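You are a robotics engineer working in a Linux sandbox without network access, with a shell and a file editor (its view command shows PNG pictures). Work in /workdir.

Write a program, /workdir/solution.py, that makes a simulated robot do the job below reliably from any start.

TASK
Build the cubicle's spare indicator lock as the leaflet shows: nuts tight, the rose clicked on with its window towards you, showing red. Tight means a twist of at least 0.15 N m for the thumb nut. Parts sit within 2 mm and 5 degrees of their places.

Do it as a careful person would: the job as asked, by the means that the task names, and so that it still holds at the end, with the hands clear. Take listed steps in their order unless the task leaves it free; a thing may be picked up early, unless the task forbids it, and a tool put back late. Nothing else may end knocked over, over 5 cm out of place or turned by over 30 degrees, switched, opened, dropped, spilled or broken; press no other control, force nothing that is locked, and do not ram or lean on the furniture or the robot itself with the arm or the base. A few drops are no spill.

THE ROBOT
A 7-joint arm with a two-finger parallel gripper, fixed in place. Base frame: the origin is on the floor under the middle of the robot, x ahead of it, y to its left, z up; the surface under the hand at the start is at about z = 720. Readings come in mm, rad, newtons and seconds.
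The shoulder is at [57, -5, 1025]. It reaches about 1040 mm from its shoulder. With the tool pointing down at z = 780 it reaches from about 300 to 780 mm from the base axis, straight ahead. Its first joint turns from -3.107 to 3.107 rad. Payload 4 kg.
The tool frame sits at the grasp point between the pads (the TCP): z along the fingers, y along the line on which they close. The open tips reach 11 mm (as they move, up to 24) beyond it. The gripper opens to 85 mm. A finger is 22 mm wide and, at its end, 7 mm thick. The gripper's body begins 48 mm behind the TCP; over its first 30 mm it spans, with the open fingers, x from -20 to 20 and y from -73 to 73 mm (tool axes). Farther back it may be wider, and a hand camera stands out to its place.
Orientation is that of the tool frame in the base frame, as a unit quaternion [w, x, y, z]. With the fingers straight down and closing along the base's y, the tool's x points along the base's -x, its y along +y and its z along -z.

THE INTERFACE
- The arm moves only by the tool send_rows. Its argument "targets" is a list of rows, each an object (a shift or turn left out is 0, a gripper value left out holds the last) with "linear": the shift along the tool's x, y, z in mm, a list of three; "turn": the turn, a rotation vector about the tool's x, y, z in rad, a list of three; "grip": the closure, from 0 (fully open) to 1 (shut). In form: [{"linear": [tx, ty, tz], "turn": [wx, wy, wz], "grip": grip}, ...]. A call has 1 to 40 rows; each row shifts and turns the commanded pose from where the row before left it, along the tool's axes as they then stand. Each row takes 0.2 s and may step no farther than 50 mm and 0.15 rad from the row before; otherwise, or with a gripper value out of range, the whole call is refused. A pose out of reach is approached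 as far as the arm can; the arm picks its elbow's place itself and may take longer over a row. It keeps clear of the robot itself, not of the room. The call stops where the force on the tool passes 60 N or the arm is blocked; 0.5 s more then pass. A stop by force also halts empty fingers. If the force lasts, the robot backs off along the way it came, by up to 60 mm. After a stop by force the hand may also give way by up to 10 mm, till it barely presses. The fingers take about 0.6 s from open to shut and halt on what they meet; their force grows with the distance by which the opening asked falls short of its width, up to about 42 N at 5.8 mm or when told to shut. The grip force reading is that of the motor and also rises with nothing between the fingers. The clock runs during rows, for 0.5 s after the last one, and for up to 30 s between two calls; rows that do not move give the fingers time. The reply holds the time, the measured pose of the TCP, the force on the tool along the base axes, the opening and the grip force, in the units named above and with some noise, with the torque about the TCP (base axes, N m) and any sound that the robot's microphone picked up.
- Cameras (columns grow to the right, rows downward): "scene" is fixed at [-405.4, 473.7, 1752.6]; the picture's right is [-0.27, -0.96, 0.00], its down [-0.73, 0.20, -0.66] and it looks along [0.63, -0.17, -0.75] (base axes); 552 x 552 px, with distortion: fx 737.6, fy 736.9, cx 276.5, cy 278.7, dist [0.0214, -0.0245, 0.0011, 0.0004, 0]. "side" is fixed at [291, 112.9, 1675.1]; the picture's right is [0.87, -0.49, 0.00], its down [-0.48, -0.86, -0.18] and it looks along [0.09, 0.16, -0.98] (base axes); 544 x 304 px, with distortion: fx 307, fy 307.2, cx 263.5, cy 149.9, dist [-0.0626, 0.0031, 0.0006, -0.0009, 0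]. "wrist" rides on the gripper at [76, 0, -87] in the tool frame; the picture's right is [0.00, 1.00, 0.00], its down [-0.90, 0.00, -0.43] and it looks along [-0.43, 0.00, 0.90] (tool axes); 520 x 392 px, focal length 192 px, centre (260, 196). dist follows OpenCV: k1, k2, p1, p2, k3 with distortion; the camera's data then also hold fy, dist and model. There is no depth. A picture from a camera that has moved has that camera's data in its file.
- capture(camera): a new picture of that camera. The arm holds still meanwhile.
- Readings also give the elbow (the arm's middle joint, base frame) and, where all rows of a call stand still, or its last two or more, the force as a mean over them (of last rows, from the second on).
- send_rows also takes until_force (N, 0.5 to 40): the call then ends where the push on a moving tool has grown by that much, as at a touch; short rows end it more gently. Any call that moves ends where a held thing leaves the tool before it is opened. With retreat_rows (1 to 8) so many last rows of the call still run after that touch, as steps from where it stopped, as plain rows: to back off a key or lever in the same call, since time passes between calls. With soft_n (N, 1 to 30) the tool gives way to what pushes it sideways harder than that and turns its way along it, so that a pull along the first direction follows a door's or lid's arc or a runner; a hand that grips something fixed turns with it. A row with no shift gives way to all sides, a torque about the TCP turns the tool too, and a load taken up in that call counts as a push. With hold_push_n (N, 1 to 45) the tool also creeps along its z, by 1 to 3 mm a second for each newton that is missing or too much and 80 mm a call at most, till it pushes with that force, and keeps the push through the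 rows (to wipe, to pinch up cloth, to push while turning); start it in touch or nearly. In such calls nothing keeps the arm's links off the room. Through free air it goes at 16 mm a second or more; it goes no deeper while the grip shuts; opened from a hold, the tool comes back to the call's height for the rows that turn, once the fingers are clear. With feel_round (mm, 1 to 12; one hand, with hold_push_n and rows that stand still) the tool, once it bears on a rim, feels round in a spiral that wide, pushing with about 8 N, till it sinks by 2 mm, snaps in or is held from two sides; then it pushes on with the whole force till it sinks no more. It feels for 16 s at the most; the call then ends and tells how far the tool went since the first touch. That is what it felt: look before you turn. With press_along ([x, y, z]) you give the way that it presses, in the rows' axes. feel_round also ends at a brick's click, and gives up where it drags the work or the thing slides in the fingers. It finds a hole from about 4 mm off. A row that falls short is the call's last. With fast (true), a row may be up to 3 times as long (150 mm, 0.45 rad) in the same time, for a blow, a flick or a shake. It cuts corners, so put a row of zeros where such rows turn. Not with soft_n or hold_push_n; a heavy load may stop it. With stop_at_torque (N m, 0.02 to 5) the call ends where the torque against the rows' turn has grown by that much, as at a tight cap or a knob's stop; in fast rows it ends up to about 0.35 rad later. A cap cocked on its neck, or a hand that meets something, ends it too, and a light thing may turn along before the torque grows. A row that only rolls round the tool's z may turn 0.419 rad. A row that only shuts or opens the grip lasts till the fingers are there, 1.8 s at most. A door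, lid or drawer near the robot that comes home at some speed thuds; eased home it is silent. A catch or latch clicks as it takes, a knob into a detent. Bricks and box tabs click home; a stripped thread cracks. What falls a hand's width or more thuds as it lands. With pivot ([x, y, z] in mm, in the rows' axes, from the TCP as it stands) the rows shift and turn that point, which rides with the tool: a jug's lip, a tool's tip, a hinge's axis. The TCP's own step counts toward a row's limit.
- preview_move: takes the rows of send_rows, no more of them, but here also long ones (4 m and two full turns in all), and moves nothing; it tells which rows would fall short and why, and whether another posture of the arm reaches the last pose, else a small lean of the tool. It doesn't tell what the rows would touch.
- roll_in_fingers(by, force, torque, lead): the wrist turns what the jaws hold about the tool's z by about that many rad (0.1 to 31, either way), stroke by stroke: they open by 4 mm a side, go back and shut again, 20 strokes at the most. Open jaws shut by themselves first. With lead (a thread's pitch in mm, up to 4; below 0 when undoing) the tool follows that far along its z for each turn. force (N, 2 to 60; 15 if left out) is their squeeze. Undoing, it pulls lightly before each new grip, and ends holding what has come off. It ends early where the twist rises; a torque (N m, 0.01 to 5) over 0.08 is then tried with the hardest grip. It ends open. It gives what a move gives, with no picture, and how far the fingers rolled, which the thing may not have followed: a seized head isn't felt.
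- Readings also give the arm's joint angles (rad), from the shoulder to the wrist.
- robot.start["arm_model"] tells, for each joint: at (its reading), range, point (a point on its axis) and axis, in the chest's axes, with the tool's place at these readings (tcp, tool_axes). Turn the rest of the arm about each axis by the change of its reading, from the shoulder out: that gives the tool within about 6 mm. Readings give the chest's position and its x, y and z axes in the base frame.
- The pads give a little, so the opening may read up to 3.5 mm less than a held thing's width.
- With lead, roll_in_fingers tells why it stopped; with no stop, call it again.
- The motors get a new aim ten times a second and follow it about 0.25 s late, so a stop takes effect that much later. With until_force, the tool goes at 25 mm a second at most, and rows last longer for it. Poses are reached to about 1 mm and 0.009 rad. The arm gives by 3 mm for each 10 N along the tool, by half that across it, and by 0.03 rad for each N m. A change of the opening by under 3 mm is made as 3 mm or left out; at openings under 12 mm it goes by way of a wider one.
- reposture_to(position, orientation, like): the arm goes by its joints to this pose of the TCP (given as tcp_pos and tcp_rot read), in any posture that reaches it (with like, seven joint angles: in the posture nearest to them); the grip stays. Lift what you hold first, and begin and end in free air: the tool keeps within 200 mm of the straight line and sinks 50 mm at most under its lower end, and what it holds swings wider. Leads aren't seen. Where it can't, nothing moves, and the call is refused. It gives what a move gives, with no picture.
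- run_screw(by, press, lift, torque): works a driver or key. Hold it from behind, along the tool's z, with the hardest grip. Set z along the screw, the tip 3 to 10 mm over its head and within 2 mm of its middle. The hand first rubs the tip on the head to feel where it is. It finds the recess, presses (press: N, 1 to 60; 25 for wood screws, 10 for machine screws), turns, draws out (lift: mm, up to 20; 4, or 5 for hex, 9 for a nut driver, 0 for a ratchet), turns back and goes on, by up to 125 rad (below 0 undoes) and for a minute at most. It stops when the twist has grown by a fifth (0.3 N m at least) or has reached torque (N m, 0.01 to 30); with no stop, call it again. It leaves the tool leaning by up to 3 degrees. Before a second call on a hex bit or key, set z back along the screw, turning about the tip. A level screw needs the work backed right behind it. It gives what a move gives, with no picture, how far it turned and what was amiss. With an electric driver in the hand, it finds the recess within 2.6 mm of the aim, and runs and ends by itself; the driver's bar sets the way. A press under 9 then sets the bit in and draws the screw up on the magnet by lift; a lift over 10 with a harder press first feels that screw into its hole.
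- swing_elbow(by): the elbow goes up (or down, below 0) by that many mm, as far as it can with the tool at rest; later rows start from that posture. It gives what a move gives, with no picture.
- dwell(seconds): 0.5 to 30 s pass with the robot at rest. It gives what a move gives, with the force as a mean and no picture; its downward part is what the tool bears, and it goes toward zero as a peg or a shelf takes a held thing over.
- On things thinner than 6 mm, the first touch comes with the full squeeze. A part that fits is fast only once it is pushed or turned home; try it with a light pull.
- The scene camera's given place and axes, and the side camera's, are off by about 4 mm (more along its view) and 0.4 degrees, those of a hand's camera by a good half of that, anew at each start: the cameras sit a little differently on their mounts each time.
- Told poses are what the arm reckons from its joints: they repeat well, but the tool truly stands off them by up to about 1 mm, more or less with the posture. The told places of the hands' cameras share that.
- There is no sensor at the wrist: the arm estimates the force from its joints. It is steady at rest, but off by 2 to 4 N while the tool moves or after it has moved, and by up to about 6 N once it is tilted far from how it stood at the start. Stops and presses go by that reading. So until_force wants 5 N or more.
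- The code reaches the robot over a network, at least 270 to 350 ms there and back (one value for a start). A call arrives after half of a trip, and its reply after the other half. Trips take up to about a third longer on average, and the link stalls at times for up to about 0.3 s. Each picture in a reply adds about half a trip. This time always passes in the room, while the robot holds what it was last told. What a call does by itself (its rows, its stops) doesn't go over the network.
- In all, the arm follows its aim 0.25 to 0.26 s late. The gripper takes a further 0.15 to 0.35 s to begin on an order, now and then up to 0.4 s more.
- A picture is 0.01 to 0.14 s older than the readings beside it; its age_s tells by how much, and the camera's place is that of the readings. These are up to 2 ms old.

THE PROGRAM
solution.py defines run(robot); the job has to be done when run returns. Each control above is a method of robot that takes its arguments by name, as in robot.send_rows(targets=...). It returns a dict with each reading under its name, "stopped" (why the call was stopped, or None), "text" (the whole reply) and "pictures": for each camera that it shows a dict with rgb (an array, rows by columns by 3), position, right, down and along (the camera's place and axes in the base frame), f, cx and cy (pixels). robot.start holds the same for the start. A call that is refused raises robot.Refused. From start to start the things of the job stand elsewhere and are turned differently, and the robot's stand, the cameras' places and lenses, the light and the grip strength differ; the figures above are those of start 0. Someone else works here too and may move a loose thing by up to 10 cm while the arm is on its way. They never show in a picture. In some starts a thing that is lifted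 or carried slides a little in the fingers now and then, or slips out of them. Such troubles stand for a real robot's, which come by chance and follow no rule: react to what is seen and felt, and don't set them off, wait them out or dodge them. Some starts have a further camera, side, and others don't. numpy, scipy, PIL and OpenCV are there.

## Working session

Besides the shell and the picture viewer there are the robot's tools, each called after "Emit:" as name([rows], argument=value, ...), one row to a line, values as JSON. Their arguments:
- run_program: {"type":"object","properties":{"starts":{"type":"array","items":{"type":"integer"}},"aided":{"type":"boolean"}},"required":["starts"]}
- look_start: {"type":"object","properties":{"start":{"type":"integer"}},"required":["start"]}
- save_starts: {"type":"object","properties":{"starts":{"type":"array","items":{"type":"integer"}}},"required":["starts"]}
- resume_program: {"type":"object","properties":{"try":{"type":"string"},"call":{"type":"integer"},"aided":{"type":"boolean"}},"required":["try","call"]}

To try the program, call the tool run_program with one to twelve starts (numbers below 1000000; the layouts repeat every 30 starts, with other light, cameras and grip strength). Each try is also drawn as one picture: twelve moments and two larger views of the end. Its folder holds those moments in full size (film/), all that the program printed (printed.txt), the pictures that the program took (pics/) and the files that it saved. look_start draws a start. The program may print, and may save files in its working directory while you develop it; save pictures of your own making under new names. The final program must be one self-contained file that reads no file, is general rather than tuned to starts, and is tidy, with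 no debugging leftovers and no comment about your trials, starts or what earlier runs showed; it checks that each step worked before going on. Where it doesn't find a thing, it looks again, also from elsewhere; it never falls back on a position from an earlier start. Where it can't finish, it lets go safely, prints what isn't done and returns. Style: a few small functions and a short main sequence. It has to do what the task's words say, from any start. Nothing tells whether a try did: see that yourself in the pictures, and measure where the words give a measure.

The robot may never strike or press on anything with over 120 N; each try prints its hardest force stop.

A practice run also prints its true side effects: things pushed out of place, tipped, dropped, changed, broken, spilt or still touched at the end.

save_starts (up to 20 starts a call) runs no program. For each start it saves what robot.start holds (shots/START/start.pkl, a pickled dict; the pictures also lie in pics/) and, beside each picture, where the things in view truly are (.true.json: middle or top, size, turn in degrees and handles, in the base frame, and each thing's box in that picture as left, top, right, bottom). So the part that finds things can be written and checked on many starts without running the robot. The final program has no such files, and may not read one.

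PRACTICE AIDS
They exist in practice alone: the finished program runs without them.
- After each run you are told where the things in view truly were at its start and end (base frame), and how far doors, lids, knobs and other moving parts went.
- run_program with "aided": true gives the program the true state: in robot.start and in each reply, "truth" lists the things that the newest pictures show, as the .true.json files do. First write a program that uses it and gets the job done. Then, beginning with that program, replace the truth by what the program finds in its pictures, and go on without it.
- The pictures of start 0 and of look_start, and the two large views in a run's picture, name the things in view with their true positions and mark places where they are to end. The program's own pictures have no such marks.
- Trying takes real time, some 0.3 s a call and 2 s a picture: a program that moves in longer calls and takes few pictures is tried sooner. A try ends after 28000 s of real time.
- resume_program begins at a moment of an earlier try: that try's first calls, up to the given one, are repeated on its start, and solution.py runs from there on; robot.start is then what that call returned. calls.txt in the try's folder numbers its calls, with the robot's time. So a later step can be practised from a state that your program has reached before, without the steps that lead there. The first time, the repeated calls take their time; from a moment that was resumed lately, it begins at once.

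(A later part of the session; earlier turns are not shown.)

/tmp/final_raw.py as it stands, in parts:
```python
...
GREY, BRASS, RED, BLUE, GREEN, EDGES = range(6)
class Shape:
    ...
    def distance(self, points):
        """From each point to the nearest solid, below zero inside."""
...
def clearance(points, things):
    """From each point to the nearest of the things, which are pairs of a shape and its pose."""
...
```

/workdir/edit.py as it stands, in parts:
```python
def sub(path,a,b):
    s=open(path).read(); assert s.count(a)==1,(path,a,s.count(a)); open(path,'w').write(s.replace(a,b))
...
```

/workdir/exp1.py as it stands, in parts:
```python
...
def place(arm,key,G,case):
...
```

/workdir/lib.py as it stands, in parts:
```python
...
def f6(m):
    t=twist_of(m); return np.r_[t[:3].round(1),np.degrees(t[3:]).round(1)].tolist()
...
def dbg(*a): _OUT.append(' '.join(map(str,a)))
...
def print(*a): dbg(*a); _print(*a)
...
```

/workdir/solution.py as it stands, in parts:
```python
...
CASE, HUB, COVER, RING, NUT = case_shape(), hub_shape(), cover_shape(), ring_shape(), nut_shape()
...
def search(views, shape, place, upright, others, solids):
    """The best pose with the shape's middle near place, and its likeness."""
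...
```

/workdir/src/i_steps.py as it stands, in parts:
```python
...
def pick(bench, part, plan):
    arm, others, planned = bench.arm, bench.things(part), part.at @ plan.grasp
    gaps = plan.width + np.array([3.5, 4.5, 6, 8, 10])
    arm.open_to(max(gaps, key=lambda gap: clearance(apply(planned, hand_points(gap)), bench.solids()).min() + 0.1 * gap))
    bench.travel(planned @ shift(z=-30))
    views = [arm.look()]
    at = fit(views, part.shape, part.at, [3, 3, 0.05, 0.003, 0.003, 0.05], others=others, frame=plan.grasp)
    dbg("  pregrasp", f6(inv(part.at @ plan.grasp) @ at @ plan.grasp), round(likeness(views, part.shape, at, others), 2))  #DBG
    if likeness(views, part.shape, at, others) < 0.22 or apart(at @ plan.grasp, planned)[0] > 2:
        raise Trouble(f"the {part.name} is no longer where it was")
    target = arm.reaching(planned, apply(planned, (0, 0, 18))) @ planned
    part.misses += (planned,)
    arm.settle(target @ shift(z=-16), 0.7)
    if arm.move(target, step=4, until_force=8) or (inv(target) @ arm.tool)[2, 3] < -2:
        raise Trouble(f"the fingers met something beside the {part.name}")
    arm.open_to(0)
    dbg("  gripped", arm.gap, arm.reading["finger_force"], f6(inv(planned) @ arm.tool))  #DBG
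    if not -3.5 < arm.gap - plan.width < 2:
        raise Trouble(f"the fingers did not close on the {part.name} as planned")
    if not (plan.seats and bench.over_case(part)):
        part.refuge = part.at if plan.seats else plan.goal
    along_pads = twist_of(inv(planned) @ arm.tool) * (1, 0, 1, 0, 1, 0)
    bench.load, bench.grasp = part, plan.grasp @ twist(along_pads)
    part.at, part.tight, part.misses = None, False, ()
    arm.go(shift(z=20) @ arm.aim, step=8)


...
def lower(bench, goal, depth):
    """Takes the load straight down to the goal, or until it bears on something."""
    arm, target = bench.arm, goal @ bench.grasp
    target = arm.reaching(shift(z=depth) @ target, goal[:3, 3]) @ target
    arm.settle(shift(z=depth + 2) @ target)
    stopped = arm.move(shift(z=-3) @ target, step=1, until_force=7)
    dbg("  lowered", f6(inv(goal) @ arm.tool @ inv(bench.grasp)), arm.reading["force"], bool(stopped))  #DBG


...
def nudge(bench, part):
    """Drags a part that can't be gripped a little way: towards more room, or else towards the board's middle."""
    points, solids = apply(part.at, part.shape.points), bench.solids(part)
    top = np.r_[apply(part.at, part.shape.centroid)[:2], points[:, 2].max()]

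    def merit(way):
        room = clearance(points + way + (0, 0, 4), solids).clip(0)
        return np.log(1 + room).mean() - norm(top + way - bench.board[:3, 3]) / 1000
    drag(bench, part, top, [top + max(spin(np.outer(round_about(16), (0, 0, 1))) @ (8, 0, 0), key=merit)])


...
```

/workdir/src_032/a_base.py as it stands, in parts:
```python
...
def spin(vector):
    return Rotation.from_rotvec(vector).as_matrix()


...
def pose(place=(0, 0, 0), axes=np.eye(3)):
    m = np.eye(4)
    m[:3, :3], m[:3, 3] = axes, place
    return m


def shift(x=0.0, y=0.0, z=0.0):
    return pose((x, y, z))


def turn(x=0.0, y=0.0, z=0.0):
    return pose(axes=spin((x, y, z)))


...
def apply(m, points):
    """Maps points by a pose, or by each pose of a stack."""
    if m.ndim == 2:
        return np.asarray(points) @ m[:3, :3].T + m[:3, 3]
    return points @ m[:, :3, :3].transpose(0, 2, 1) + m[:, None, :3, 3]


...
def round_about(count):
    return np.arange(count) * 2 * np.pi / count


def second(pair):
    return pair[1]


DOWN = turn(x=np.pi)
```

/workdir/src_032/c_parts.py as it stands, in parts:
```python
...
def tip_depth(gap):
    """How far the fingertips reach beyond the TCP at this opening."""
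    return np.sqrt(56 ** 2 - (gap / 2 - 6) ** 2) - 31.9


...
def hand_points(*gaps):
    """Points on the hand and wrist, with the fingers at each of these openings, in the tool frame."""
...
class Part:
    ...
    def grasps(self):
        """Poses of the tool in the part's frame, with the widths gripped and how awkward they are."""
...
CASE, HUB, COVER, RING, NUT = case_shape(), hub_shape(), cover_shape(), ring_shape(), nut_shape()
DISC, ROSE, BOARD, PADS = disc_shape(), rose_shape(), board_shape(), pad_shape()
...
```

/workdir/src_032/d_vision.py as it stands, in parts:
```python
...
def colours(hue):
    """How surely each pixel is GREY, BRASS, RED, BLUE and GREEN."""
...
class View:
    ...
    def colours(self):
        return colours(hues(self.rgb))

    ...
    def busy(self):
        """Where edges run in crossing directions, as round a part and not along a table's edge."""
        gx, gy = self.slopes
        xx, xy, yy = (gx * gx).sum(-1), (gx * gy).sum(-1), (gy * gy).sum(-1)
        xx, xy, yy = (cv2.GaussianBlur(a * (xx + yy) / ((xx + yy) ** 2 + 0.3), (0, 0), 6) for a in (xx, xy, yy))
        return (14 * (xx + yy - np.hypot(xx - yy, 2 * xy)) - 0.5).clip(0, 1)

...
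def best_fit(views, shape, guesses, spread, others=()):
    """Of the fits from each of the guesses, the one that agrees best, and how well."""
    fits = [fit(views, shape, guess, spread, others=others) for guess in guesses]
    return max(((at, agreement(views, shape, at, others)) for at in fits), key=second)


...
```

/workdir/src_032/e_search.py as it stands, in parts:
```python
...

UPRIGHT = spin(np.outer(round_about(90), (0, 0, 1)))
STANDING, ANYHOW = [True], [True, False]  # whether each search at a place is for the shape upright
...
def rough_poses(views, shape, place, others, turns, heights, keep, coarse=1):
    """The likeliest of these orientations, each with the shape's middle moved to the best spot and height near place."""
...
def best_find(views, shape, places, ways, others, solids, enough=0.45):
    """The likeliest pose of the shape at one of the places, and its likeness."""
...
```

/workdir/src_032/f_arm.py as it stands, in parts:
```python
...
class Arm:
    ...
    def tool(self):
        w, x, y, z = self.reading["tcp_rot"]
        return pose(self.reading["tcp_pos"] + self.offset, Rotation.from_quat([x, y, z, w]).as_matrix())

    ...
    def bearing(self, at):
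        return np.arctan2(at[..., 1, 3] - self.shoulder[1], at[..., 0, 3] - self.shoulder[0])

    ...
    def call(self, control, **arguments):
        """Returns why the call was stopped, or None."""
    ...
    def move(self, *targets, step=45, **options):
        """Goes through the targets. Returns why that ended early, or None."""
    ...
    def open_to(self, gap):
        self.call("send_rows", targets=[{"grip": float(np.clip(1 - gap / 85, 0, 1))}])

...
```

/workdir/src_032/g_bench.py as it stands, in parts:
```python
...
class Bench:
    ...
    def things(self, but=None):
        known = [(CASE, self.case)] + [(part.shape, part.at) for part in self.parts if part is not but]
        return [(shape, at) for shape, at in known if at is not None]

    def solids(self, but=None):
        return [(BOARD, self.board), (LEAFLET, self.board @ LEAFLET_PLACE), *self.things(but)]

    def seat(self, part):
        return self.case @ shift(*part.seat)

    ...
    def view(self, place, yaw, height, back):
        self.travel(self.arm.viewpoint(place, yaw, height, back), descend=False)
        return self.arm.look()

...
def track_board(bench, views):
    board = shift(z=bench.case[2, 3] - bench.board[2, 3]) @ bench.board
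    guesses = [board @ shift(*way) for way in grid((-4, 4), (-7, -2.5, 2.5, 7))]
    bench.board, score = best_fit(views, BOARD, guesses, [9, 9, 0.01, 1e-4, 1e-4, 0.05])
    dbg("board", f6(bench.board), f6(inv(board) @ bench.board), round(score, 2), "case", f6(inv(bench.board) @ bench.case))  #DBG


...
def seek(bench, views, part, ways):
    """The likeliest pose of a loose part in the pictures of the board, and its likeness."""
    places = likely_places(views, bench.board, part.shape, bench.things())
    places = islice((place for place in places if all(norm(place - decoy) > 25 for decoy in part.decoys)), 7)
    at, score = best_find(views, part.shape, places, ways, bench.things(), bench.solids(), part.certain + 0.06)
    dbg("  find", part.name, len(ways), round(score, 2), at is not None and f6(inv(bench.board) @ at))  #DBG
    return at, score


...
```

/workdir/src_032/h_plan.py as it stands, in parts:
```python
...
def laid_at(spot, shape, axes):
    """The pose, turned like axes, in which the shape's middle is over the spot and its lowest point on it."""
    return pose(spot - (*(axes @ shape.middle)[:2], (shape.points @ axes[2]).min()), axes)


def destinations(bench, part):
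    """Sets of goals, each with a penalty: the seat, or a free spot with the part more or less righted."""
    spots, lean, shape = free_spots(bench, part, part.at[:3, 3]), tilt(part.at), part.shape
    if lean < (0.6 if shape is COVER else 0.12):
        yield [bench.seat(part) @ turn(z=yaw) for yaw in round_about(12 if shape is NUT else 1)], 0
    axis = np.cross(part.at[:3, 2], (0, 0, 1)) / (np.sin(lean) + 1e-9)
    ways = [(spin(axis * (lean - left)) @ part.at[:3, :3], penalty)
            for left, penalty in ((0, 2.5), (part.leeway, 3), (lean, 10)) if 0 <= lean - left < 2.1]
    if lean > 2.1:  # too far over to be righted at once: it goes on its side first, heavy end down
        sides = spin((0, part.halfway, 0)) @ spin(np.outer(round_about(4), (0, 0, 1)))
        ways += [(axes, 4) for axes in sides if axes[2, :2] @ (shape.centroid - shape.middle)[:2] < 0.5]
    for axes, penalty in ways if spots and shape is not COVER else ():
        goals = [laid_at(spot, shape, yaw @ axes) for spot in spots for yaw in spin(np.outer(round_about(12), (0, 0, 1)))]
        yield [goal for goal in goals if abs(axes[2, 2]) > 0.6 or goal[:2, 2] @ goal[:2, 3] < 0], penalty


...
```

```bash
cd /workdir && grep -n "#DBG" src/*.py | cut -c1-220; cat mk.sh; awk 'length>125' solution.py | wc -l; awk 'length>120' solution.py | wc -l; awk '{print length}' solution.py | sort -n | tail -5
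```

```text
src/f_arm.py:106:            dbg("    resync", f6(inv(self.aim) @ self.tool))  #DBG
src/f_arm.py:115:            dbg("    settle", error.round(2))  #DBG
src/f_arm.py:126:        dbg("    pressed", push, options, self.reading["force"], stopped, [l for l in self.reading["text"].split("\n") if "went" in l])  #DBG
src/f_arm.py:130:        dbg("    eased", self.reading["force"], f6(inv(self.aim) @ self.tool))  #DBG
src/g_bench.py:71:        dbg("  case", len(views), f6(inv(known) @ at), round(score, 2), round(agreement(views, shape, known, others), 2))  #DBG
src/g_bench.py:107:    dbg("rough case", at is not None and f6(inv(bench.board) @ at), round(score, 2))  #DBG
src/g_bench.py:118:    dbg("board", f6(bench.board), f6(inv(board) @ bench.board), round(score, 2), "case", f6(inv(bench.board) @ bench.case))  #DBG
src/g_bench.py:134:    dbg("mount", f6(inv(TOLD_MOUNT) @ mount), "cover", f6(at), round(score, 2), np.round([agreement([v], cover.shape, at) for v in close], 2))  #DBG
src/g_bench.py:151:    dbg("  find", part.name, len(ways), round(score, 2), at is not None and f6(inv(bench.board) @ at))  #DBG
src/g_bench.py:198:    dbg("  places", len(places))  #DBG
src/g_bench.py:200:    dbg("  on case", round(score, 2), at is not None and f6(inv(bench.case) @ at))  #DBG
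src/g_bench.py:229:    dbg("  twins", round(likeness(views, part.shape, at, others), 2), [round(r[1], 2) for r in rivals])  #DBG
src/g_bench.py:242:        dbg("  sits", part.name, f6(inv(bench.seat(part)) @ at), round(score, 2), round(likeness(views, shape, at, others), 2))  #DBG
src/g_bench.py:254:    dbg("  examine", part.name, round(score, 2), at is not None and f6(inv(bench.board) @ at))  #DBG
src/h_plan.py:67:                best.room, best.beside = rooms, beside  #DBG
src/h_plan.py:68:    best and dbg(f"  plan {part.name} cost {least:.2f} seats {best.seats} room {best.room.round(1)} {best.beside:.1f} w {best.width} grasp", best.grasp[:3, 3].round(1), f"lean {180 - np.degrees(tilt(best
src/i_steps.py:10:    dbg("  pregrasp", f6(inv(part.at @ plan.grasp) @ at @ plan.grasp), round(likeness(views, part.shape, at, others), 2))  #DBG
src/i_steps.py:19:    dbg("  gripped", arm.gap, arm.reading["finger_force"], f6(inv(planned) @ arm.tool))  #DBG
src/i_steps.py:39:    dbg("  held", bench.arm.gap, *[f"{f6(inv(view.tool) @ at @ bench.grasp)} {s:.2f}" for at, s in zip((firm, slid), scores)], true_held(bench, view))  #DBG
src/i_steps.py:51:    dbg("  lowered", f6(inv(goal) @ arm.tool @ inv(bench.grasp)), arm.reading["force"], bool(stopped))  #DBG
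src/i_steps.py:141:        dbg("    at", f6(inv(bench.seat(part) @ turned) @ arm.tool @ inv(bench.grasp)))  #DBG
src/i_steps.py:171:        dbg("  rolled", arm.reading.get("fingers rolled"), stopped, arm.reading["time"], arm.reading["joint angles"])  #DBG
src/i_steps.py:246:        dbg("==", [a.name for a in arguments], "t", bench.arm.reading["time"], "call", bench.arm.robot.n)  #DBG
#!/bin/bash
cd /workdir; out=$1; shift; for f in src/[a-z]_*.py "$@"; do cat $f; echo; echo; done | cat -s | awk 'BEGIN{b=0} /^$/{b++;next} {if(b>0){print ""; if($0 ~ /^(def |class |@|# ---)/ && prev !~ /^# ---/ || ($0 ~ /^[A-Z]/ && prev ~ /^ /)) print ""} b=0; print; prev=$0}' > $out
7
19
130
131
131
132
135
```

```bash
cd /workdir && grep -n '.\{121,\}' src/*.py | grep -v '#DBG'; cat edit.py
```

```text
src/c_parts.py:144:                costs += [0.5 * rank + 0.8 * abs(lean) + 0.03 * abs(side) + 0.02 * abs(bite - 5) + 0.5 * (bite < 2)] * len(yaws)
src/d_vision.py:46:            self.maps[coarse] = np.array([255 * layer[::coarse, ::coarse] for layer in (*self.colours, *edges)], np.uint8)
src/d_vision.py:87:        gx, gy = (sum(cv2.remap(slope, *np.float32(line), cv2.INTER_CUBIC) for line in lines) / 2 for slope in self.slopes)
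src/d_vision.py:147:    for reach, pads in [(reach, 0) for reach in (8, 8, 6, 6, 4, 4, 3, 2, 1.5, 1)] + [(reach, 1) for reach in (2, 2, 1.5, 1, 1, 1)]:
src/e_search.py:16:        return turns[(heights < heights.min() + max(17.5, shape.radius / 3.3)) & ((turns[:, 2, 2] > 0) | (shape is not COVER))]
src/e_search.py:67:    """The likeliest of these orientations, each with the shape's middle moved to the best spot and height near place."""
src/e_search.py:121:        rough = [at for heights in ([0], (-9, -4.5, 4.5)) for at in rough_poses(views, shape, place, others, UPRIGHT, heights, 3)]
src/e_search.py:157:        total[seen] += view.colours[own[:, None], y, x].max(0) * np.where(beside[seen] & (GREY in own), view.busy[y, x], 1)
src/e_search.py:159:    share = cv2.GaussianBlur((total / count).reshape(len(us), -1), (0, 0), shape.radius / 8, borderType=cv2.BORDER_CONSTANT).ravel()
src/f_arm.py:48:        cost = 0.3 * lean + 0.6 * lean ** 2 + 5 * (lean - 0.9).clip(0) + 12 * beyond + 2 * cramped ** 2 + 0.8 * rolled ** 2
src/f_arm.py:75:                         @ turn(z=roll0 + self.bearing(start) + t * sweep) @ DOWN for t in np.arange(count + 1) / count])
src/f_arm.py:125:        stopped = self.call("send_rows", targets=rows, hold_push_n=push, press_along=(-self.tool[2, :3]).tolist(), **options)
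src/g_bench.py:255:    if score < 0.28 or rival and score < 0.45 and best_find(views, rival, [apply(at, shape.middle)], ANYHOW, *scene)[1] > score + 0.06:
src/h_plan.py:40:        goals = [laid_at(spot, shape, yaw @ axes) for spot in spots for yaw in spin(np.outer(round_about(12), (0, 0, 1)))]
src/h_plan.py:54:        options += [(totals[i], i, goals[strains[:, i].argmin()], not penalty) for i in np.flatnonzero(np.isfinite(totals))]
src/h_plan.py:63:            beside = part.shape.distance(apply(grasps[i] @ shift(z=2), hand_points(widths[i] + 4.5, widths[i] + 10))).min()
src/i_steps.py:6:    arm.open_to(max(gaps, key=lambda gap: clearance(apply(planned, hand_points(gap)), bench.solids()).min() + 0.1 * gap))
src/i_steps.py:74:    targets = [pose(place) @ turn(z=arm.bearing(pose(place)) + yaw) @ DOWN @ shift(z=-tip_depth(0)) for yaw in (0, 0.8, -0.8, 1.6)]
src/i_steps.py:75:    target = max(targets, key=lambda at: min(3, clearance(apply(shift(z=4) @ at, hand_points(0)), bench.solids()).min()))
def sub(path,a,b):
    s=open(path).read(); assert s.count(a)==1,(path,a,s.count(a)); open(path,'w').write(s.replace(a,b))
def between(path,a,b,new):
    s=open(path).read(); i=s.index(a); j=s.index(b,i) if b else len(s); open(path,'w').write(s[:i]+new+s[j:])
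```

```bash
cd /workdir && cat > e6.py <<'EOF'
from edit import sub
sub('src/c_parts.py','''                costs += [0.5 * rank + 0.8 * abs(lean) + 0.03 * abs(side) + 0.02 * abs(bite - 5) + 0.5 * (bite < 2)] * len(yaws)
''','''                cost = 0.5 * rank + 0.8 * abs(lean) + 0.03 * abs(side) + 0.02 * abs(bite - 5) + 0.5 * (bite < 2)
                costs += [cost] * len(yaws)
''')
sub('src/d_vision.py','''            self.maps[coarse] = np.array([255 * layer[::coarse, ::coarse] for layer in (*self.colours, *edges)], np.uint8)
''','''            layers = [255 * layer[::coarse, ::coarse] for layer in (*self.colours, *edges)]
            self.maps[coarse] = np.array(layers, np.uint8)
''')
sub('src/d_vision.py','''        gx, gy = (sum(cv2.remap(slope, *np.float32(line), cv2.INTER_CUBIC) for line in lines) / 2 for slope in self.slopes)
''','''        gx, gy = (sum(cv2.remap(slope, *np.float32(line), cv2.INTER_CUBIC) for line in lines) / 2
                  for slope in self.slopes)
''')
sub('src/d_vision.py','''    for reach, pads in [(reach, 0) for reach in (8, 8, 6, 6, 4, 4, 3, 2, 1.5, 1)] + [(reach, 1) for reach in (2, 2, 1.5, 1, 1, 1)]:
''','''    for reach, pads in *product((8, 8, 6, 6, 4, 4, 3, 2, 1.5, 1), [False]), *product((2, 2, 1.5, 1, 1, 1), [True]):
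''')
sub('src/e_search.py','''        return turns[(heights < heights.min() + max(17.5, shape.radius / 3.3)) & ((turns[:, 2, 2] > 0) | (shape is not COVER))]
''','''        possible = (turns[:, 2, 2] > 0) | (shape is not COVER)
        return turns[possible & (heights < heights.min() + max(17.5, shape.radius / 3.3))]
''')
sub('src/e_search.py','''"""The likeliest of these orientations, each with the shape's middle moved to the best spot and height near place."""''',
 '''"""The likeliest of these orientations, each with the shape's middle at the best spot and height near place."""''')
sub('src/e_search.py','''        rough = [at for heights in ([0], (-9, -4.5, 4.5)) for at in rough_poses(views, shape, place, others, UPRIGHT, heights, 3)]
''','''        rough = [at for heights in ([0], (-9, -4.5, 4.5))
                 for at in rough_poses(views, shape, place, others, UPRIGHT, heights, 3)]
''')
sub('src/e_search.py','''        total[seen] += view.colours[own[:, None], y, x].max(0) * np.where(beside[seen] & (GREY in own), view.busy[y, x], 1)
''','''        weight = np.where(beside[seen] & (GREY in own), view.busy[y, x], 1)  # the table is grey itself
        total[seen] += weight * view.colours[own[:, None], y, x].max(0)
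''')
sub('src/e_search.py','''    share = cv2.GaussianBlur((total / count).reshape(len(us), -1), (0, 0), shape.radius / 8, borderType=cv2.BORDER_CONSTANT).ravel()
''','''    share = (total / count).reshape(len(us), -1)
    share = cv2.GaussianBlur(share, (0, 0), shape.radius / 8, borderType=cv2.BORDER_CONSTANT).ravel()
''')
sub('src/f_arm.py','''        cost = 0.3 * lean + 0.6 * lean ** 2 + 5 * (lean - 0.9).clip(0) + 12 * beyond + 2 * cramped ** 2 + 0.8 * rolled ** 2
''','''        cost = 0.3 * lean + 0.6 * lean ** 2 + 5 * (lean - 0.9).clip(0)
        cost = cost + 12 * beyond + 2 * cramped ** 2 + 0.8 * rolled ** 2
''')
sub('src/f_arm.py','''                         @ turn(z=roll0 + self.bearing(start) + t * sweep) @ DOWN for t in np.arange(count + 1) / count])
''','''                         @ turn(z=roll0 + self.bearing(start) + t * sweep) @ DOWN
                         for t in np.arange(count + 1) / count])
''')
sub('src/f_arm.py','''        stopped = self.call("send_rows", targets=rows, hold_push_n=push, press_along=(-self.tool[2, :3]).tolist(), **options)
''','''        down = (-self.tool[2, :3]).tolist()
        stopped = self.call("send_rows", targets=rows, hold_push_n=push, press_along=down, **options)
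''')
sub('src/g_bench.py','''    if score < 0.28 or rival and score < 0.45 and best_find(views, rival, [apply(at, shape.middle)], ANYHOW, *scene)[1] > score + 0.06:
''','''    doubtful = rival and 0.28 <= score < 0.45
    if score < 0.28 or doubtful and best_find(views, rival, [apply(at, shape.middle)], ANYHOW, *scene)[1] > score + 0.06:
''')
sub('src/h_plan.py','''        goals = [laid_at(spot, shape, yaw @ axes) for spot in spots for yaw in spin(np.outer(round_about(12), (0, 0, 1)))]
''','''        goals = [laid_at(spot, shape, yaw @ axes) for spot in spots for yaw in turns_round(12)]
''')
sub('src/h_plan.py','''spin(np.outer(round_about(4), (0, 0, 1)))''','''turns_round(4)''')
sub('src/i_steps.py','''spin(np.outer(round_about(16), (0, 0, 1)))''','''turns_round(16)''')
sub('src/e_search.py','''spin(np.outer(round_about(90), (0, 0, 1)))''','''turns_round(90)''')
sub('src/a_base.py','''def second(pair):''','''def turns_round(count):
    return spin(np.outer(round_about(count), (0, 0, 1)))


def second(pair):''')
sub('src/h_plan.py','''        options += [(totals[i], i, goals[strains[:, i].argmin()], not penalty) for i in np.flatnonzero(np.isfinite(totals))]
''','''        possible = np.flatnonzero(np.isfinite(totals))
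        options += [(totals[i], i, goals[strains[:, i].argmin()], not penalty) for i in possible]
''')
sub('src/h_plan.py','''            beside = part.shape.distance(apply(grasps[i] @ shift(z=2), hand_points(widths[i] + 4.5, widths[i] + 10))).min()
''','''            opened = apply(grasps[i] @ shift(z=2), hand_points(widths[i] + 4.5, widths[i] + 10))
            beside = part.shape.distance(opened).min()
''')
sub('src/i_steps.py','''    gaps = plan.width + np.array([3.5, 4.5, 6, 8, 10])
    arm.open_to(max(gaps, key=lambda gap: clearance(apply(planned, hand_points(gap)), bench.solids()).min() + 0.1 * gap))
''','''    gaps = plan.width + np.array([3.5, 4.5, 6, 8, 10])
    arm.open_to(max(gaps, key=lambda gap: bench.room(planned, gap) + 0.1 * gap))
''')
sub('src/i_steps.py','''    targets = [pose(place) @ turn(z=arm.bearing(pose(place)) + yaw) @ DOWN @ shift(z=-tip_depth(0)) for yaw in (0, 0.8, -0.8, 1.6)]
    target = max(targets, key=lambda at: min(3, clearance(apply(shift(z=4) @ at, hand_points(0)), bench.solids()).min()))
''','''    yaws = arm.bearing(pose(place)) + np.array([0, 0.8, -0.8, 1.6])
    targets = [pose(place) @ turn(z=yaw) @ DOWN @ shift(z=-tip_depth(0)) for yaw in yaws]
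    target = max(targets, key=lambda at: min(3, bench.room(shift(z=4) @ at, 0)))
''')
sub('src/g_bench.py','''    def seat(self, part):''','''    def room(self, tool, gap):
        """From the hand, at this pose and opening, to the nearest thing."""
        return clearance(apply(tool, hand_points(gap)), self.solids()).min()

    def seat(self, part):''')
# leftovers
sub('src/i_steps.py','''    stopped = arm.move(shift(z=-3) @ target, step=1, until_force=7)''','''    arm.move(shift(z=-3) @ target, step=1, until_force=7)''')
sub('src/i_steps.py',''', arm.reading["force"], bool(stopped))  #DBG''',''', arm.reading["force"])  #DBG''')
sub('src/g_bench.py','''    bench.board, score = best_fit(views, BOARD''','''    bench.board, _ = best_fit(views, BOARD''')
sub('src/g_bench.py','''f6(inv(board) @ bench.board), round(score, 2), "case"''','''f6(inv(board) @ bench.board), round(_, 2), "case"''')
sub('src/g_bench.py','''    at, score = best_find(views, part.shape, places, ways, bench.things(), bench.solids(), part.certain + 0.06)
''','''    return best_find(views, part.shape, places, ways, bench.things(), bench.solids(), part.certain + 0.06)
''')
EOF
python e6.py; grep -n -A4 'return best_find(views, part.shape, places, ways' src/g_bench.py; grep -n -B1 -A2 'at, score = seek(bench, views, part, ways)' src/g_bench.py
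```

```text
154:    return best_find(views, part.shape, places, ways, bench.things(), bench.solids(), part.certain + 0.06)
155-    dbg("  find", part.name, len(ways), round(score, 2), at is not None and f6(inv(bench.board) @ at))  #DBG
156-    return at, score
157-
158-
167-        if part.at is None:
168:            at, score = seek(bench, views, part, ways)
169-            part.at, part.tracked = at if score > part.certain - 0.1 * (ways is ANYHOW) else None, False
170-
```

```bash
cd /workdir && cat > e7.py <<'EOF'
from edit import sub
sub('src/g_bench.py','''    dbg("  find", part.name, len(ways), round(score, 2), at is not None and f6(inv(bench.board) @ at))  #DBG
    return at, score
''','')
sub('src/g_bench.py','''            at, score = seek(bench, views, part, ways)
''','''            at, score = seek(bench, views, part, ways)
            dbg("  find", part.name, len(ways), round(score, 2), at is not None and f6(inv(bench.board) @ at))  #DBG
''')
sub('src/g_bench.py','''    doubtful = rival and 0.28 <= score < 0.45
    if score < 0.28 or doubtful and best_find(views, rival, [apply(at, shape.middle)], ANYHOW, *scene)[1] > score + 0.06:
''','''    if rival and 0.28 <= score < 0.45:
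        score *= best_find(views, rival, [apply(at, shape.middle)], ANYHOW, *scene)[1] <= score + 0.06
    if score < 0.28:
''')
EOF
python e7.py; ./mkfinal.sh; awk 'length>120' solution.py; python -m pyflakes solution.py; python -m pycodestyle --max-line-length=120 solution.py 2>&1 | head; export OMP_NUM_THREADS=1; python -c "import solution; print(solution.UPRIGHT.shape)"; cp -r src src_033; cp solution.py final_033.py; grep -n -B3 -A8 'rival = {NUT' solution.py
```

```text
 1516  9883 74220 solution.py
python3.13: No module named pycodestyle
(90, 3, 3)
1171-    if score < 0.28:  # it may have rolled or been pushed a little way
1172-        nearby = (spot for spot in likely_places(views, bench.board, shape, scene[0]) if norm(spot - place) < 45)
1173-        at, score = best_find(views, shape, islice(nearby, 2), ANYHOW, *scene)
1174:    rival = {NUT: HUB, HUB: NUT}.get(shape)
1175-    if rival and 0.28 <= score < 0.45:
1176-        score *= best_find(views, rival, [apply(at, shape.middle)], ANYHOW, *scene)[1] <= score + 0.06
1177-    if score < 0.28:
1178-        part.at, part.tracked, part.decoys = None, False, (*part.decoys, place)
1179-        raise Trouble(f"the {part.name} is not where it was")
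1180-    at = right_way_round(bench, views, part, at)
1181-    level = fit(views, shape, levelled(at), [3, 3, 3, 0.001, 0.001, 0.1], (1.5, 1, 1), scene[0])
1182-    part.at, part.tracked, part.decoys = level if tilt(at) < 0.06 else at, True, ()
python3.13: No module named pyflakes
```

```bash
cd /workdir && cat > e8.py <<'EOF'
from edit import sub
sub('src/g_bench.py','''    rival = {NUT: HUB, HUB: NUT}.get(shape)
    if rival and 0.28 <= score < 0.45:
        score *= best_find(views, rival, [apply(at, shape.middle)], ANYHOW, *scene)[1] <= score + 0.06
    if score < 0.28:
''','''    rival, rival_score = {NUT: HUB, HUB: NUT}.get(shape), 0
    if rival and 0.28 <= score < 0.45:
        _, rival_score = best_find(views, rival, [apply(at, shape.middle)], ANYHOW, *scene)
    if score < max(0.28, rival_score - 0.06):
''')
EOF
python e8.py; ./mkfinal.sh
cat > flake.py <<'EOF'
import symtable, builtins, ast, sys, re
src=open('solution.py').read()
top=symtable.symtable(src,'s','exec')
g={s.get_name() for s in top.get_symbols() if s.is_assigned() or s.is_imported() or s.is_namespace()}
used=set()
def walk(t):
    for s in t.get_symbols():
        n=s.get_name()
        if s.is_global() and s.is_referenced():
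            used.add(n)
            if n not in g and not hasattr(builtins,n): print('undefined',n,t.get_name())
        if t.get_type()=='function' and s.is_local() and not s.is_referenced() and n!='_' and not n.startswith('.'):
            free=any(n in c.get_frees() for c in t.get_children() if c.get_type()=='function')
            if not free: print('unused local',n,t.get_name())
    for c in t.get_children(): walk(c)
walk(top)
print('unused globals',g-used)
for n in ast.walk(ast.parse(src)):
    if isinstance(n,ast.ClassDef):
        for f in n.body:
            name=f.name if isinstance(f,ast.FunctionDef) else f.target.id if isinstance(f,ast.AnnAssign) else None
            if name and not re.search(r'\.'+name+r'\b',src): print('unused member',n.name,name)
EOF
python flake.py; rm -rf src_033; cp -r src src_033; cp solution.py final_033.py
```

```text
 1516  9883 74220 solution.py
unused local points distance
unused local a rose_shape
unused local points hand_points
unused local brush layers
unused local total layers
unused local spread best_fit
unused local counts sums
unused local at twins
unused local but things
unused local height travel
unused local bench overview
unused local board track_board
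unused local around places_on_case
unused local taken survey
unused local axis destinations
unused local axes destinations
unused globals {'run', 'GREEN'}
unused member Shape __init__
unused member View __init__
unused member Arm __init__
unused member Bench __init__
Traceback (most recent call last):
  File "/workdir/e8.py", line 2, in <module>
    sub('src/g_bench.py','''    rival = {NUT: HUB, HUB: NUT}.get(shape)
    ~~~^^^^^^^^^^^^^^^^^^^^^^^^^^^^^^^^^^^^^^^^^^^^^^^^^^^^^^^^^^^^^^^^
        if rival and 0.28 <= score < 0.45:
        ^^^^^^^^^^^^^^^^^^^^^^^^^^^^^^^^^^
    ...<5 lines>...
        if score < max(0.28, rival_score - 0.06):
        ^^^^^^^^^^^^^^^^^^^^^^^^^^^^^^^^^^^^^^^^^
    ''')
    ^^^^
  File "/workdir/edit.py", line 2, in sub
    s=open(path).read(); assert s.count(a)==1,(path,a,s.count(a)); open(path,'w').write(s.replace(a,b))
                                ^^^^^^^^^^^^^
AssertionError: ('src/g_bench.py', '    rival = {NUT: HUB, HUB: NUT}.get(shape)\n    if rival and 0.28 <= score < 0.45:\n        score *= best_find(views, rival, [apply(at, shape.middle)], ANYHOW, *scene)[1] <= score + 0.06\n    if score < 0.28:\n', 0)
```

```bash
cd /workdir && cat > e8.py <<'EOF'
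from edit import sub
sub('src/g_bench.py','''    rival = {NUT: HUB, HUB: NUT}.get(shape)
''','''    rival, rival_score = {NUT: HUB, HUB: NUT}.get(shape), 0
''')
sub('src/g_bench.py','''        score *= best_find(views, rival, [apply(at, shape.middle)], ANYHOW, *scene)[1] <= score + 0.06
    if score < 0.28:
''','''        _, rival_score = best_find(views, rival, [apply(at, shape.middle)], ANYHOW, *scene)
    if score < max(0.28, rival_score - 0.06):
''')
EOF
python e8.py; ./mkfinal.sh; python flake.py | grep -v "unused local"; rm -rf src_033; cp -r src src_033; cp solution.py final_033.py; grep -n -B3 -A8 'rival, rival_score' solution.py
```

```text
 1516  9885 74250 solution.py
unused globals {'GREEN', 'run'}
unused member Shape __init__
unused member View __init__
unused member Arm __init__
unused member Bench __init__
1171-    if score < 0.28:  # it may have rolled or been pushed a little way
1172-        nearby = (spot for spot in likely_places(views, bench.board, shape, scene[0]) if norm(spot - place) < 45)
1173-        at, score = best_find(views, shape, islice(nearby, 2), ANYHOW, *scene)
1174:    rival, rival_score = {NUT: HUB, HUB: NUT}.get(shape), 0
1175-    if rival and 0.28 <= score < 0.45:
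1176-        _, rival_score = best_find(views, rival, [apply(at, shape.middle)], ANYHOW, *scene)
1177-    if score < max(0.28, rival_score - 0.06):
1178-        part.at, part.tracked, part.decoys = None, False, (*part.decoys, place)
1179-        raise Trouble(f"the {part.name} is not where it was")
1180-    at = right_way_round(bench, views, part, at)
1181-    level = fit(views, shape, levelled(at), [3, 3, 3, 0.001, 0.001, 0.1], (1.5, 1, 1), scene[0])
1182-    part.at, part.tracked, part.decoys = level if tilt(at) < 0.06 else at, True, ()
```

Emit:
run_program(starts=[230,231,232,233,234,235,236,237,238,239])

```text
start 230: the program ran to its end; ended at 1448 s after 466 calls; force stops 0; side effects: none; picture: runs/033_start230/film.png
truly, at the start (base frame, mm): click block middle [155.0, 531.0, 726.0], turned 133.0 degrees; crank hub middle [109.0, 401.0, 729.0], turned -9.0 degrees; sliding latch bar middle [295.0, 431.0, 736.0], turned 20.0 degrees; cover plate middle [332.0, 283.0, 739.0], turned -45.0 degrees; red and blue indicator disc middle [489.0, 43.0, 738.0], turned 79.0 degrees; thumb nut middle [347.0, 173.0, 731.0], turned 115.0 degrees; thumb nut middle [450.0, 166.0, 735.0], turned 89.0 degrees; window rose middle [492.0, 233.0, 736.0], turned 78.0 degrees; green work board middle [385.0, 336.0, 730.0], turned -45.0 degrees; lock case middle [421.0, 371.0, 750.0], turned -45.0 degrees
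truly, at the end (base frame, mm): click block middle [397.0, 395.0, 749.0], turned -45.0 degrees; crank hub middle [415.0, 377.0, 752.0], turned -44.0 degrees; sliding latch bar middle [447.0, 345.0, 750.0], turned -45.0 degrees; cover plate middle [421.0, 371.0, 759.0], turned -45.0 degrees; red and blue indicator disc middle [411.0, 382.0, 761.0], turned -44.0 degrees; thumb nut middle [470.0, 345.0, 765.0], turned 41.0 degrees; thumb nut middle [372.0, 397.0, 765.0], turned 86.0 degrees; window rose middle [411.0, 381.0, 766.0], turned -45.0 degrees; lock case middle [421.0, 371.0, 750.0], turned -45.0 degrees; green work board middle [385.0, 336.0, 730.0], turned -45.0 degrees; lock leaflet middle [551.0, 502.0, 853.0], turned -45.0 degrees
Trouble: the move ended early: stopped in row 3: the held thing left the tool; the commanded pose is now the measured one.
Trouble: the crank hub has slid in the fingers.
The lock is assembled.

start 231: the program ran to its end; ended at 1168 s after 356 calls; force stops 0; side effects: none; picture: runs/033_start231/film.png
truly, at the start (base frame, mm): click block middle [297.0, 523.0, 735.0], turned -91.0 degrees; crank hub middle [307.0, 591.0, 738.0], turned -154.0 degrees; sliding latch bar middle [432.0, 527.0, 736.0], turned 76.0 degrees; cover plate middle [474.0, 354.0, 739.0], turned -45.0 degrees; red and blue indicator disc middle [354.0, 450.0, 738.0], turned -55.0 degrees; thumb nut middle [557.0, 301.0, 735.0], turned -167.0 degrees; thumb nut middle [524.0, 274.0, 735.0], turned -21.0 degrees; window rose middle [742.0, 282.0, 736.0], turned -158.0 degrees
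truly, at the end (base frame, mm): click block middle [538.0, 466.0, 749.0], turned -46.0 degrees; crank hub middle [556.0, 448.0, 752.0], turned -46.0 degrees; sliding latch bar middle [588.0, 416.0, 750.0], turned -45.0 degrees; cover plate middle [562.0, 443.0, 759.0], turned -45.0 degrees; red and blue indicator disc middle [552.0, 453.0, 761.0], turned -46.0 degrees; thumb nut middle [513.0, 469.0, 765.0], turned 65.0 degrees; thumb nut middle [611.0, 416.0, 765.0], turned -88.0 degrees; window rose middle [552.0, 453.0, 766.0], turned -45.0 degrees; lock case middle [562.0, 442.0, 750.0], turned -45.0 degrees; green work board middle [527.0, 407.0, 730.0], turned -45.0 degrees; lock leaflet middle [693.0, 573.0, 853.0], turned -45.0 degrees
The lock is assembled.

start 232: the program ran to its end; ended at 1286 s after 400 calls; force stops 0; side effects: none; picture: runs/033_start232/film.png
truly, at the start (base frame, mm): click block middle [366.0, 546.0, 735.0], turned -36.0 degrees; crank hub middle [360.0, 476.0, 738.0], turned -106.0 degrees; sliding latch bar middle [456.0, 511.0, 736.0], turned -34.0 degrees; cover plate middle [544.0, 354.0, 739.0], turned -45.0 degrees; red and blue indicator disc middle [696.0, 172.0, 738.0], turned 180.0 degrees; thumb nut middle [677.0, 283.0, 735.0], turned -66.0 degrees; thumb nut middle [631.0, 301.0, 735.0], turned 82.0 degrees; window rose middle [753.0, 364.0, 736.0], turned 167.0 degrees; green work board middle [597.0, 407.0, 730.0], turned -45.0 degrees
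truly, at the end (base frame, mm): click block middle [609.0, 466.0, 749.0], turned -45.0 degrees; crank hub middle [627.0, 448.0, 752.0], turned -45.0 degrees; sliding latch bar middle [659.0, 416.0, 750.0], turned -45.0 degrees; cover plate middle [632.0, 443.0, 759.0], turned -45.0 degrees; red and blue indicator disc middle [623.0, 452.0, 761.0], turned -45.0 degrees; thumb nut middle [681.0, 416.0, 765.0], turned 151.0 degrees; thumb nut middle [584.0, 468.0, 765.0], turned 66.0 degrees; window rose middle [622.0, 452.0, 766.0], turned -46.0 degrees; lock case middle [633.0, 442.0, 750.0], turned -45.0 degrees; green work board middle [597.0, 407.0, 730.0], turned -45.0 degrees; lock leaflet middle [756.0, 587.0, 853.0], turned -45.0 degrees
Trouble: the move ended early: stopped in row 10: the held thing left the tool; the commanded pose is now the measured one.
The lock is assembled.

start 233: the program ran to its end; ended at 1231 s after 390 calls; force stops 0; side effects: none; picture: runs/033_start233/film.png
truly, at the start (base frame, mm): click block middle [377.0, 479.0, 735.0], turned -135.0 degrees; crank hub middle [178.0, 436.0, 738.0], turned 14.0 degrees; sliding latch bar middle [315.0, 386.0, 736.0], turned 63.0 degrees; cover plate middle [368.0, 248.0, 739.0], turned -45.0 degrees; red and blue indicator disc middle [489.0, 45.0, 738.0], turned -89.0 degrees; thumb nut middle [431.0, 116.0, 735.0], turned -41.0 degrees; thumb nut middle [592.0, 251.0, 735.0], turned 78.0 degrees; window rose middle [634.0, 157.0, 736.0], turned -162.0 degrees; green work board middle [421.0, 301.0, 730.0], turned -45.0 degrees
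truly, at the end (base frame, mm): click block middle [433.0, 359.0, 749.0], turned -45.0 degrees; crank hub middle [451.0, 341.0, 752.0], turned -45.0 degrees; sliding latch bar middle [483.0, 309.0, 750.0], turned -45.0 degrees; cover plate middle [457.0, 336.0, 759.0], turned -45.0 degrees; red and blue indicator disc middle [447.0, 346.0, 761.0], turned -44.0 degrees; thumb nut middle [505.0, 310.0, 765.0], turned -146.0 degrees; thumb nut middle [407.0, 362.0, 765.0], turned -153.0 degrees; window rose middle [447.0, 346.0, 766.0], turned -46.0 degrees; lock case middle [456.0, 336.0, 750.0], turned -45.0 degrees; green work board middle [421.0, 301.0, 730.0], turned -45.0 degrees; lock leaflet middle [587.0, 467.0, 853.0], turned -45.0 degrees
Trouble: the click block has slid in the fingers.
The lock is assembled.

start 234: the program ran to its end; ended at 1625 s after 510 calls; force stops 0; side effects: none; picture: runs/033_start234/film.png
truly, at the start (base frame, mm): click block middle [190.0, 513.0, 735.0], turned 133.0 degrees; crank hub middle [168.0, 409.0, 729.0], turned -51.0 degrees; sliding latch bar middle [338.0, 502.0, 736.0], turned -125.0 degrees; cover plate middle [368.0, 318.0, 739.0], turned -45.0 degrees; red and blue indicator disc middle [573.0, 336.0, 738.0], turned 161.0 degrees; thumb nut middle [542.0, 148.0, 735.0], turned -71.0 degrees; thumb nut middle [494.0, 267.0, 735.0], turned 75.0 degrees; window rose middle [483.0, 186.0, 736.0], turned -29.0 degrees; green work board middle [421.0, 371.0, 730.0], turned -45.0 degrees; lock case middle [456.0, 407.0, 750.0], turned -45.0 degrees; lock leaflet middle [587.0, 537.0, 853.0], turned -45.0 degrees
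truly, at the end (base frame, mm): click block middle [433.0, 430.0, 749.0], turned -45.0 degrees; crank hub middle [451.0, 412.0, 752.0], turned -46.0 degrees; sliding latch bar middle [483.0, 380.0, 750.0], turned -45.0 degrees; cover plate middle [457.0, 407.0, 759.0], turned -45.0 degrees; red and blue indicator disc middle [447.0, 417.0, 761.0], turned -46.0 degrees; thumb nut middle [408.0, 433.0, 765.0], turned 75.0 degrees; thumb nut middle [505.0, 380.0, 765.0], turned -34.0 degrees; window rose middle [447.0, 416.0, 766.0], turned -45.0 degrees; lock case middle [456.0, 407.0, 750.0], turned -45.0 degrees; green work board middle [421.0, 371.0, 730.0], turned -45.0 degrees; lock leaflet middle [587.0, 537.0, 853.0], turned -45.0 degrees
Trouble: the move ended early: stopped in row 19: the held thing left the tool; the commanded pose is now the measured one.
Trouble: the fingers met something beside the right nut.
Trouble: the rose has slid in the fingers.
The lock is assembled.

start 235: the program ran to its end; ended at 1193 s after 359 calls; force stops 0; side effects: none; picture: runs/033_start235/film.png
truly, at the start (base frame, mm): click block middle [281.0, 531.0, 735.0], turned -34.0 degrees; crank hub middle [339.0, 430.0, 738.0], turned 31.0 degrees; sliding latch bar middle [401.0, 484.0, 736.0], turned -179.0 degrees; cover plate middle [438.0, 318.0, 739.0], turned -45.0 degrees; red and blue indicator disc middle [677.0, 248.0, 738.0], turned -105.0 degrees; thumb nut middle [729.0, 288.0, 735.0], turned 6.0 degrees; thumb nut middle [548.0, 284.0, 735.0], turned -28.0 degrees; window rose middle [653.0, 182.0, 736.0], turned 131.0 degrees; green work board middle [491.0, 371.0, 730.0], turned -45.0 degrees; lock case middle [527.0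, 407.0, 750.0], turned -45.0 degrees; lock leaflet middle [657.0, 537.0, 853.0], turned -45.0 degrees
truly, at the end (base frame, mm): click block middle [503.0, 430.0, 749.0], turned -45.0 degrees; crank hub middle [521.0, 413.0, 752.0], turned -44.0 degrees; sliding latch bar middle [553.0, 380.0, 750.0], turned -45.0 degrees; cover plate middle [527.0, 407.0, 759.0], turned -45.0 degrees; red and blue indicator disc middle [516.0, 417.0, 761.0], turned -44.0 degrees; thumb nut middle [575.0, 381.0, 765.0], turned 126.0 degrees; thumb nut middle [478.0, 433.0, 765.0], turned -5.0 degrees; window rose middle [517.0, 417.0, 766.0], turned -46.0 degrees; lock case middle [527.0, 407.0, 750.0], turned -45.0 degrees; green work board middle [491.0, 371.0, 730.0], turned -45.0 degrees; lock leaflet middle [657.0, 537.0, 853.0], turned -45.0 degrees
The lock is assembled.

start 236: the program ran to its end; ended at 1379 s after 419 calls; force stops 0; side effects: none; picture: runs/033_start236/film.png
truly, at the start (base frame, mm): click block middle [421.0, 306.0, 735.0], turned -2.0 degrees; crank hub middle [351.0, 291.0, 727.0], turned -25.0 degrees; sliding latch bar middle [460.0, 459.0, 736.0], turned -35.0 degrees; cover plate middle [509.0, 247.0, 739.0], turned -45.0 degrees; red and blue indicator disc middle [646.0, 210.0, 738.0], turned -126.0 degrees; thumb nut middle [578.0, 182.0, 735.0], turned -21.0 degrees; thumb nut middle [594.0, 245.0, 735.0], turned -37.0 degrees; window rose middle [730.0, 144.0, 736.0], turned -98.0 degrees
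truly, at the end (base frame, mm): click block middle [574.0, 360.0, 749.0], turned -45.0 degrees; crank hub middle [592.0, 342.0, 752.0], turned -44.0 degrees; sliding latch bar middle [625.0, 310.0, 750.0], turned -45.0 degrees; cover plate middle [598.0, 336.0, 759.0], turned -45.0 degrees; red and blue indicator disc middle [588.0, 346.0, 761.0], turned -44.0 degrees; thumb nut middle [549.0, 362.0, 765.0], turned 23.0 degrees; thumb nut middle [646.0, 310.0, 765.0], turned -137.0 degrees; window rose middle [588.0, 346.0, 766.0], turned -45.0 degrees; lock case middle [597.0, 336.0, 750.0], turned -45.0 degrees; green work board middle [562.0, 301.0, 730.0], turned -45.0 degrees; lock leaflet middle [728.0, 466.0, 853.0], turned -45.0 degrees
The lock is assembled.

start 237: the program ran to its end; ended at 1213 s after 353 calls; force stops 0; side effects: none; picture: runs/033_start237/film.png
truly, at the start (base frame, mm): click block middle [306.0, 485.0, 735.0], turned 171.0 degrees; crank hub middle [395.0, 547.0, 738.0], turned -136.0 degrees; sliding latch bar middle [428.0, 474.0, 736.0], turned 157.0 degrees; cover plate middle [474.0, 283.0, 739.0], turned -45.0 degrees; red and blue indicator disc middle [636.0, 275.0, 738.0], turned -50.0 degrees; thumb nut middle [619.0, 55.0, 735.0], turned -112.0 degrees; thumb nut middle [659.0, 112.0, 735.0], turned -21.0 degrees; window rose middle [718.0, 246.0, 736.0], turned 101.0 degrees; green work board middle [527.0, 336.0, 730.0], turned -45.0 degrees; lock case middle [562.0, 371.0, 750.0], turned -45.0 degrees; lock leaflet middle [683.0, 517.0, 853.0], turned -46.0 degrees
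truly, at the end (base frame, mm): click block middle [538.0, 395.0, 749.0], turned -45.0 degrees; crank hub middle [557.0, 377.0, 752.0], turned -45.0 degrees; sliding latch bar middle [589.0, 344.0, 750.0], turned -45.0 degrees; cover plate middle [563.0, 371.0, 759.0], turned -45.0 degrees; red and blue indicator disc middle [552.0, 381.0, 761.0], turned -45.0 degrees; thumb nut middle [611.0, 345.0, 765.0], turned -174.0 degrees; thumb nut middle [513.0, 397.0, 765.0], turned -44.0 degrees; window rose middle [553.0, 381.0, 766.0], turned -44.0 degrees; lock case middle [562.0, 371.0, 750.0], turned -45.0 degrees; green work board middle [527.0, 336.0, 730.0], turned -45.0 degrees; lock leaflet middle [683.0, 517.0, 853.0], turned -46.0 degrees
The lock is assembled.

start 238: the program ran to its end; ended at 1170 s after 359 calls; force stops 0; side effects: none; picture: runs/033_start238/film.png
truly, at the start (base frame, mm): click block middle [453.0, 485.0, 735.0], turned -136.0 degrees; crank hub middle [415.0, 344.0, 738.0], turned -164.0 degrees; sliding latch bar middle [495.0, 424.0, 736.0], turned -35.0 degrees; cover plate middle [544.0, 212.0, 739.0], turned -45.0 degrees; red and blue indicator disc middle [664.0, 25.0, 738.0], turned 137.0 degrees; thumb nut middle [612.0, 89.0, 735.0], turned 128.0 degrees; thumb nut middle [756.0, 214.0, 735.0], turned -179.0 degrees; window rose middle [745.0, 123.0, 736.0], turned 38.0 degrees
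truly, at the end (base frame, mm): click block middle [609.0, 324.0, 749.0], turned -46.0 degrees; crank hub middle [627.0, 306.0, 752.0], turned -44.0 degrees; sliding latch bar middle [659.0, 274.0, 750.0], turned -45.0 degrees; cover plate middle [633.0, 301.0, 759.0], turned -45.0 degrees; red and blue indicator disc middle [623.0, 310.0, 761.0], turned -43.0 degrees; thumb nut middle [584.0, 327.0, 765.0], turned -159.0 degrees; thumb nut middle [681.0, 274.0, 765.0], turned -5.0 degrees; window rose middle [623.0, 311.0, 766.0], turned -45.0 degrees; lock case middle [633.0, 300.0, 750.0], turned -45.0 degrees; green work board middle [598.0, 265.0, 730.0], turned -45.0 degrees; lock leaflet middle [763.0, 431.0, 853.0], turned -45.0 degrees
The lock is assembled.

start 239: the program ran to its end; ended at 1193 s after 349 calls; force stops 0; side effects: none; picture: runs/033_start239/film.png
truly, at the start (base frame, mm): click block middle [264.0, 386.0, 735.0], turned 104.0 degrees; crank hub middle [238.0, 475.0, 738.0], turned -152.0 degrees; sliding latch bar middle [354.0, 495.0, 736.0], turned -35.0 degrees; cover plate middle [403.0, 283.0, 739.0], turned -45.0 degrees; red and blue indicator disc middle [482.0, 130.0, 738.0], turned 2.0 degrees; thumb nut middle [595.0, 236.0, 735.0], turned -138.0 degrees; thumb nut middle [318.0, 330.0, 735.0], turned 13.0 degrees; window rose middle [659.0, 253.0, 736.0], turned -61.0 degrees; green work board middle [456.0, 336.0, 730.0], turned -45.0 degrees; lock case middle [491.0, 371.0, 750.0], turned -45.0 degrees
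truly, at the end (base frame, mm): click block middle [468.0, 395.0, 749.0], turned -45.0 degrees; crank hub middle [486.0, 377.0, 752.0], turned -46.0 degrees; sliding latch bar middle [518.0, 345.0, 750.0], turned -45.0 degrees; cover plate middle [491.0, 372.0, 759.0], turned -45.0 degrees; red and blue indicator disc middle [481.0, 382.0, 761.0], turned -45.0 degrees; thumb nut middle [540.0, 345.0, 765.0], turned 121.0 degrees; thumb nut middle [443.0, 398.0, 765.0], turned 13.0 degrees; window rose middle [482.0, 382.0, 766.0], turned -45.0 degrees; lock case middle [491.0, 372.0, 750.0], turned -45.0 degrees; green work board middle [456.0, 336.0, 730.0], turned -45.0 degrees; lock leaflet middle [622.0, 502.0, 853.0], turned -45.0 degrees
The lock is assembled.
```

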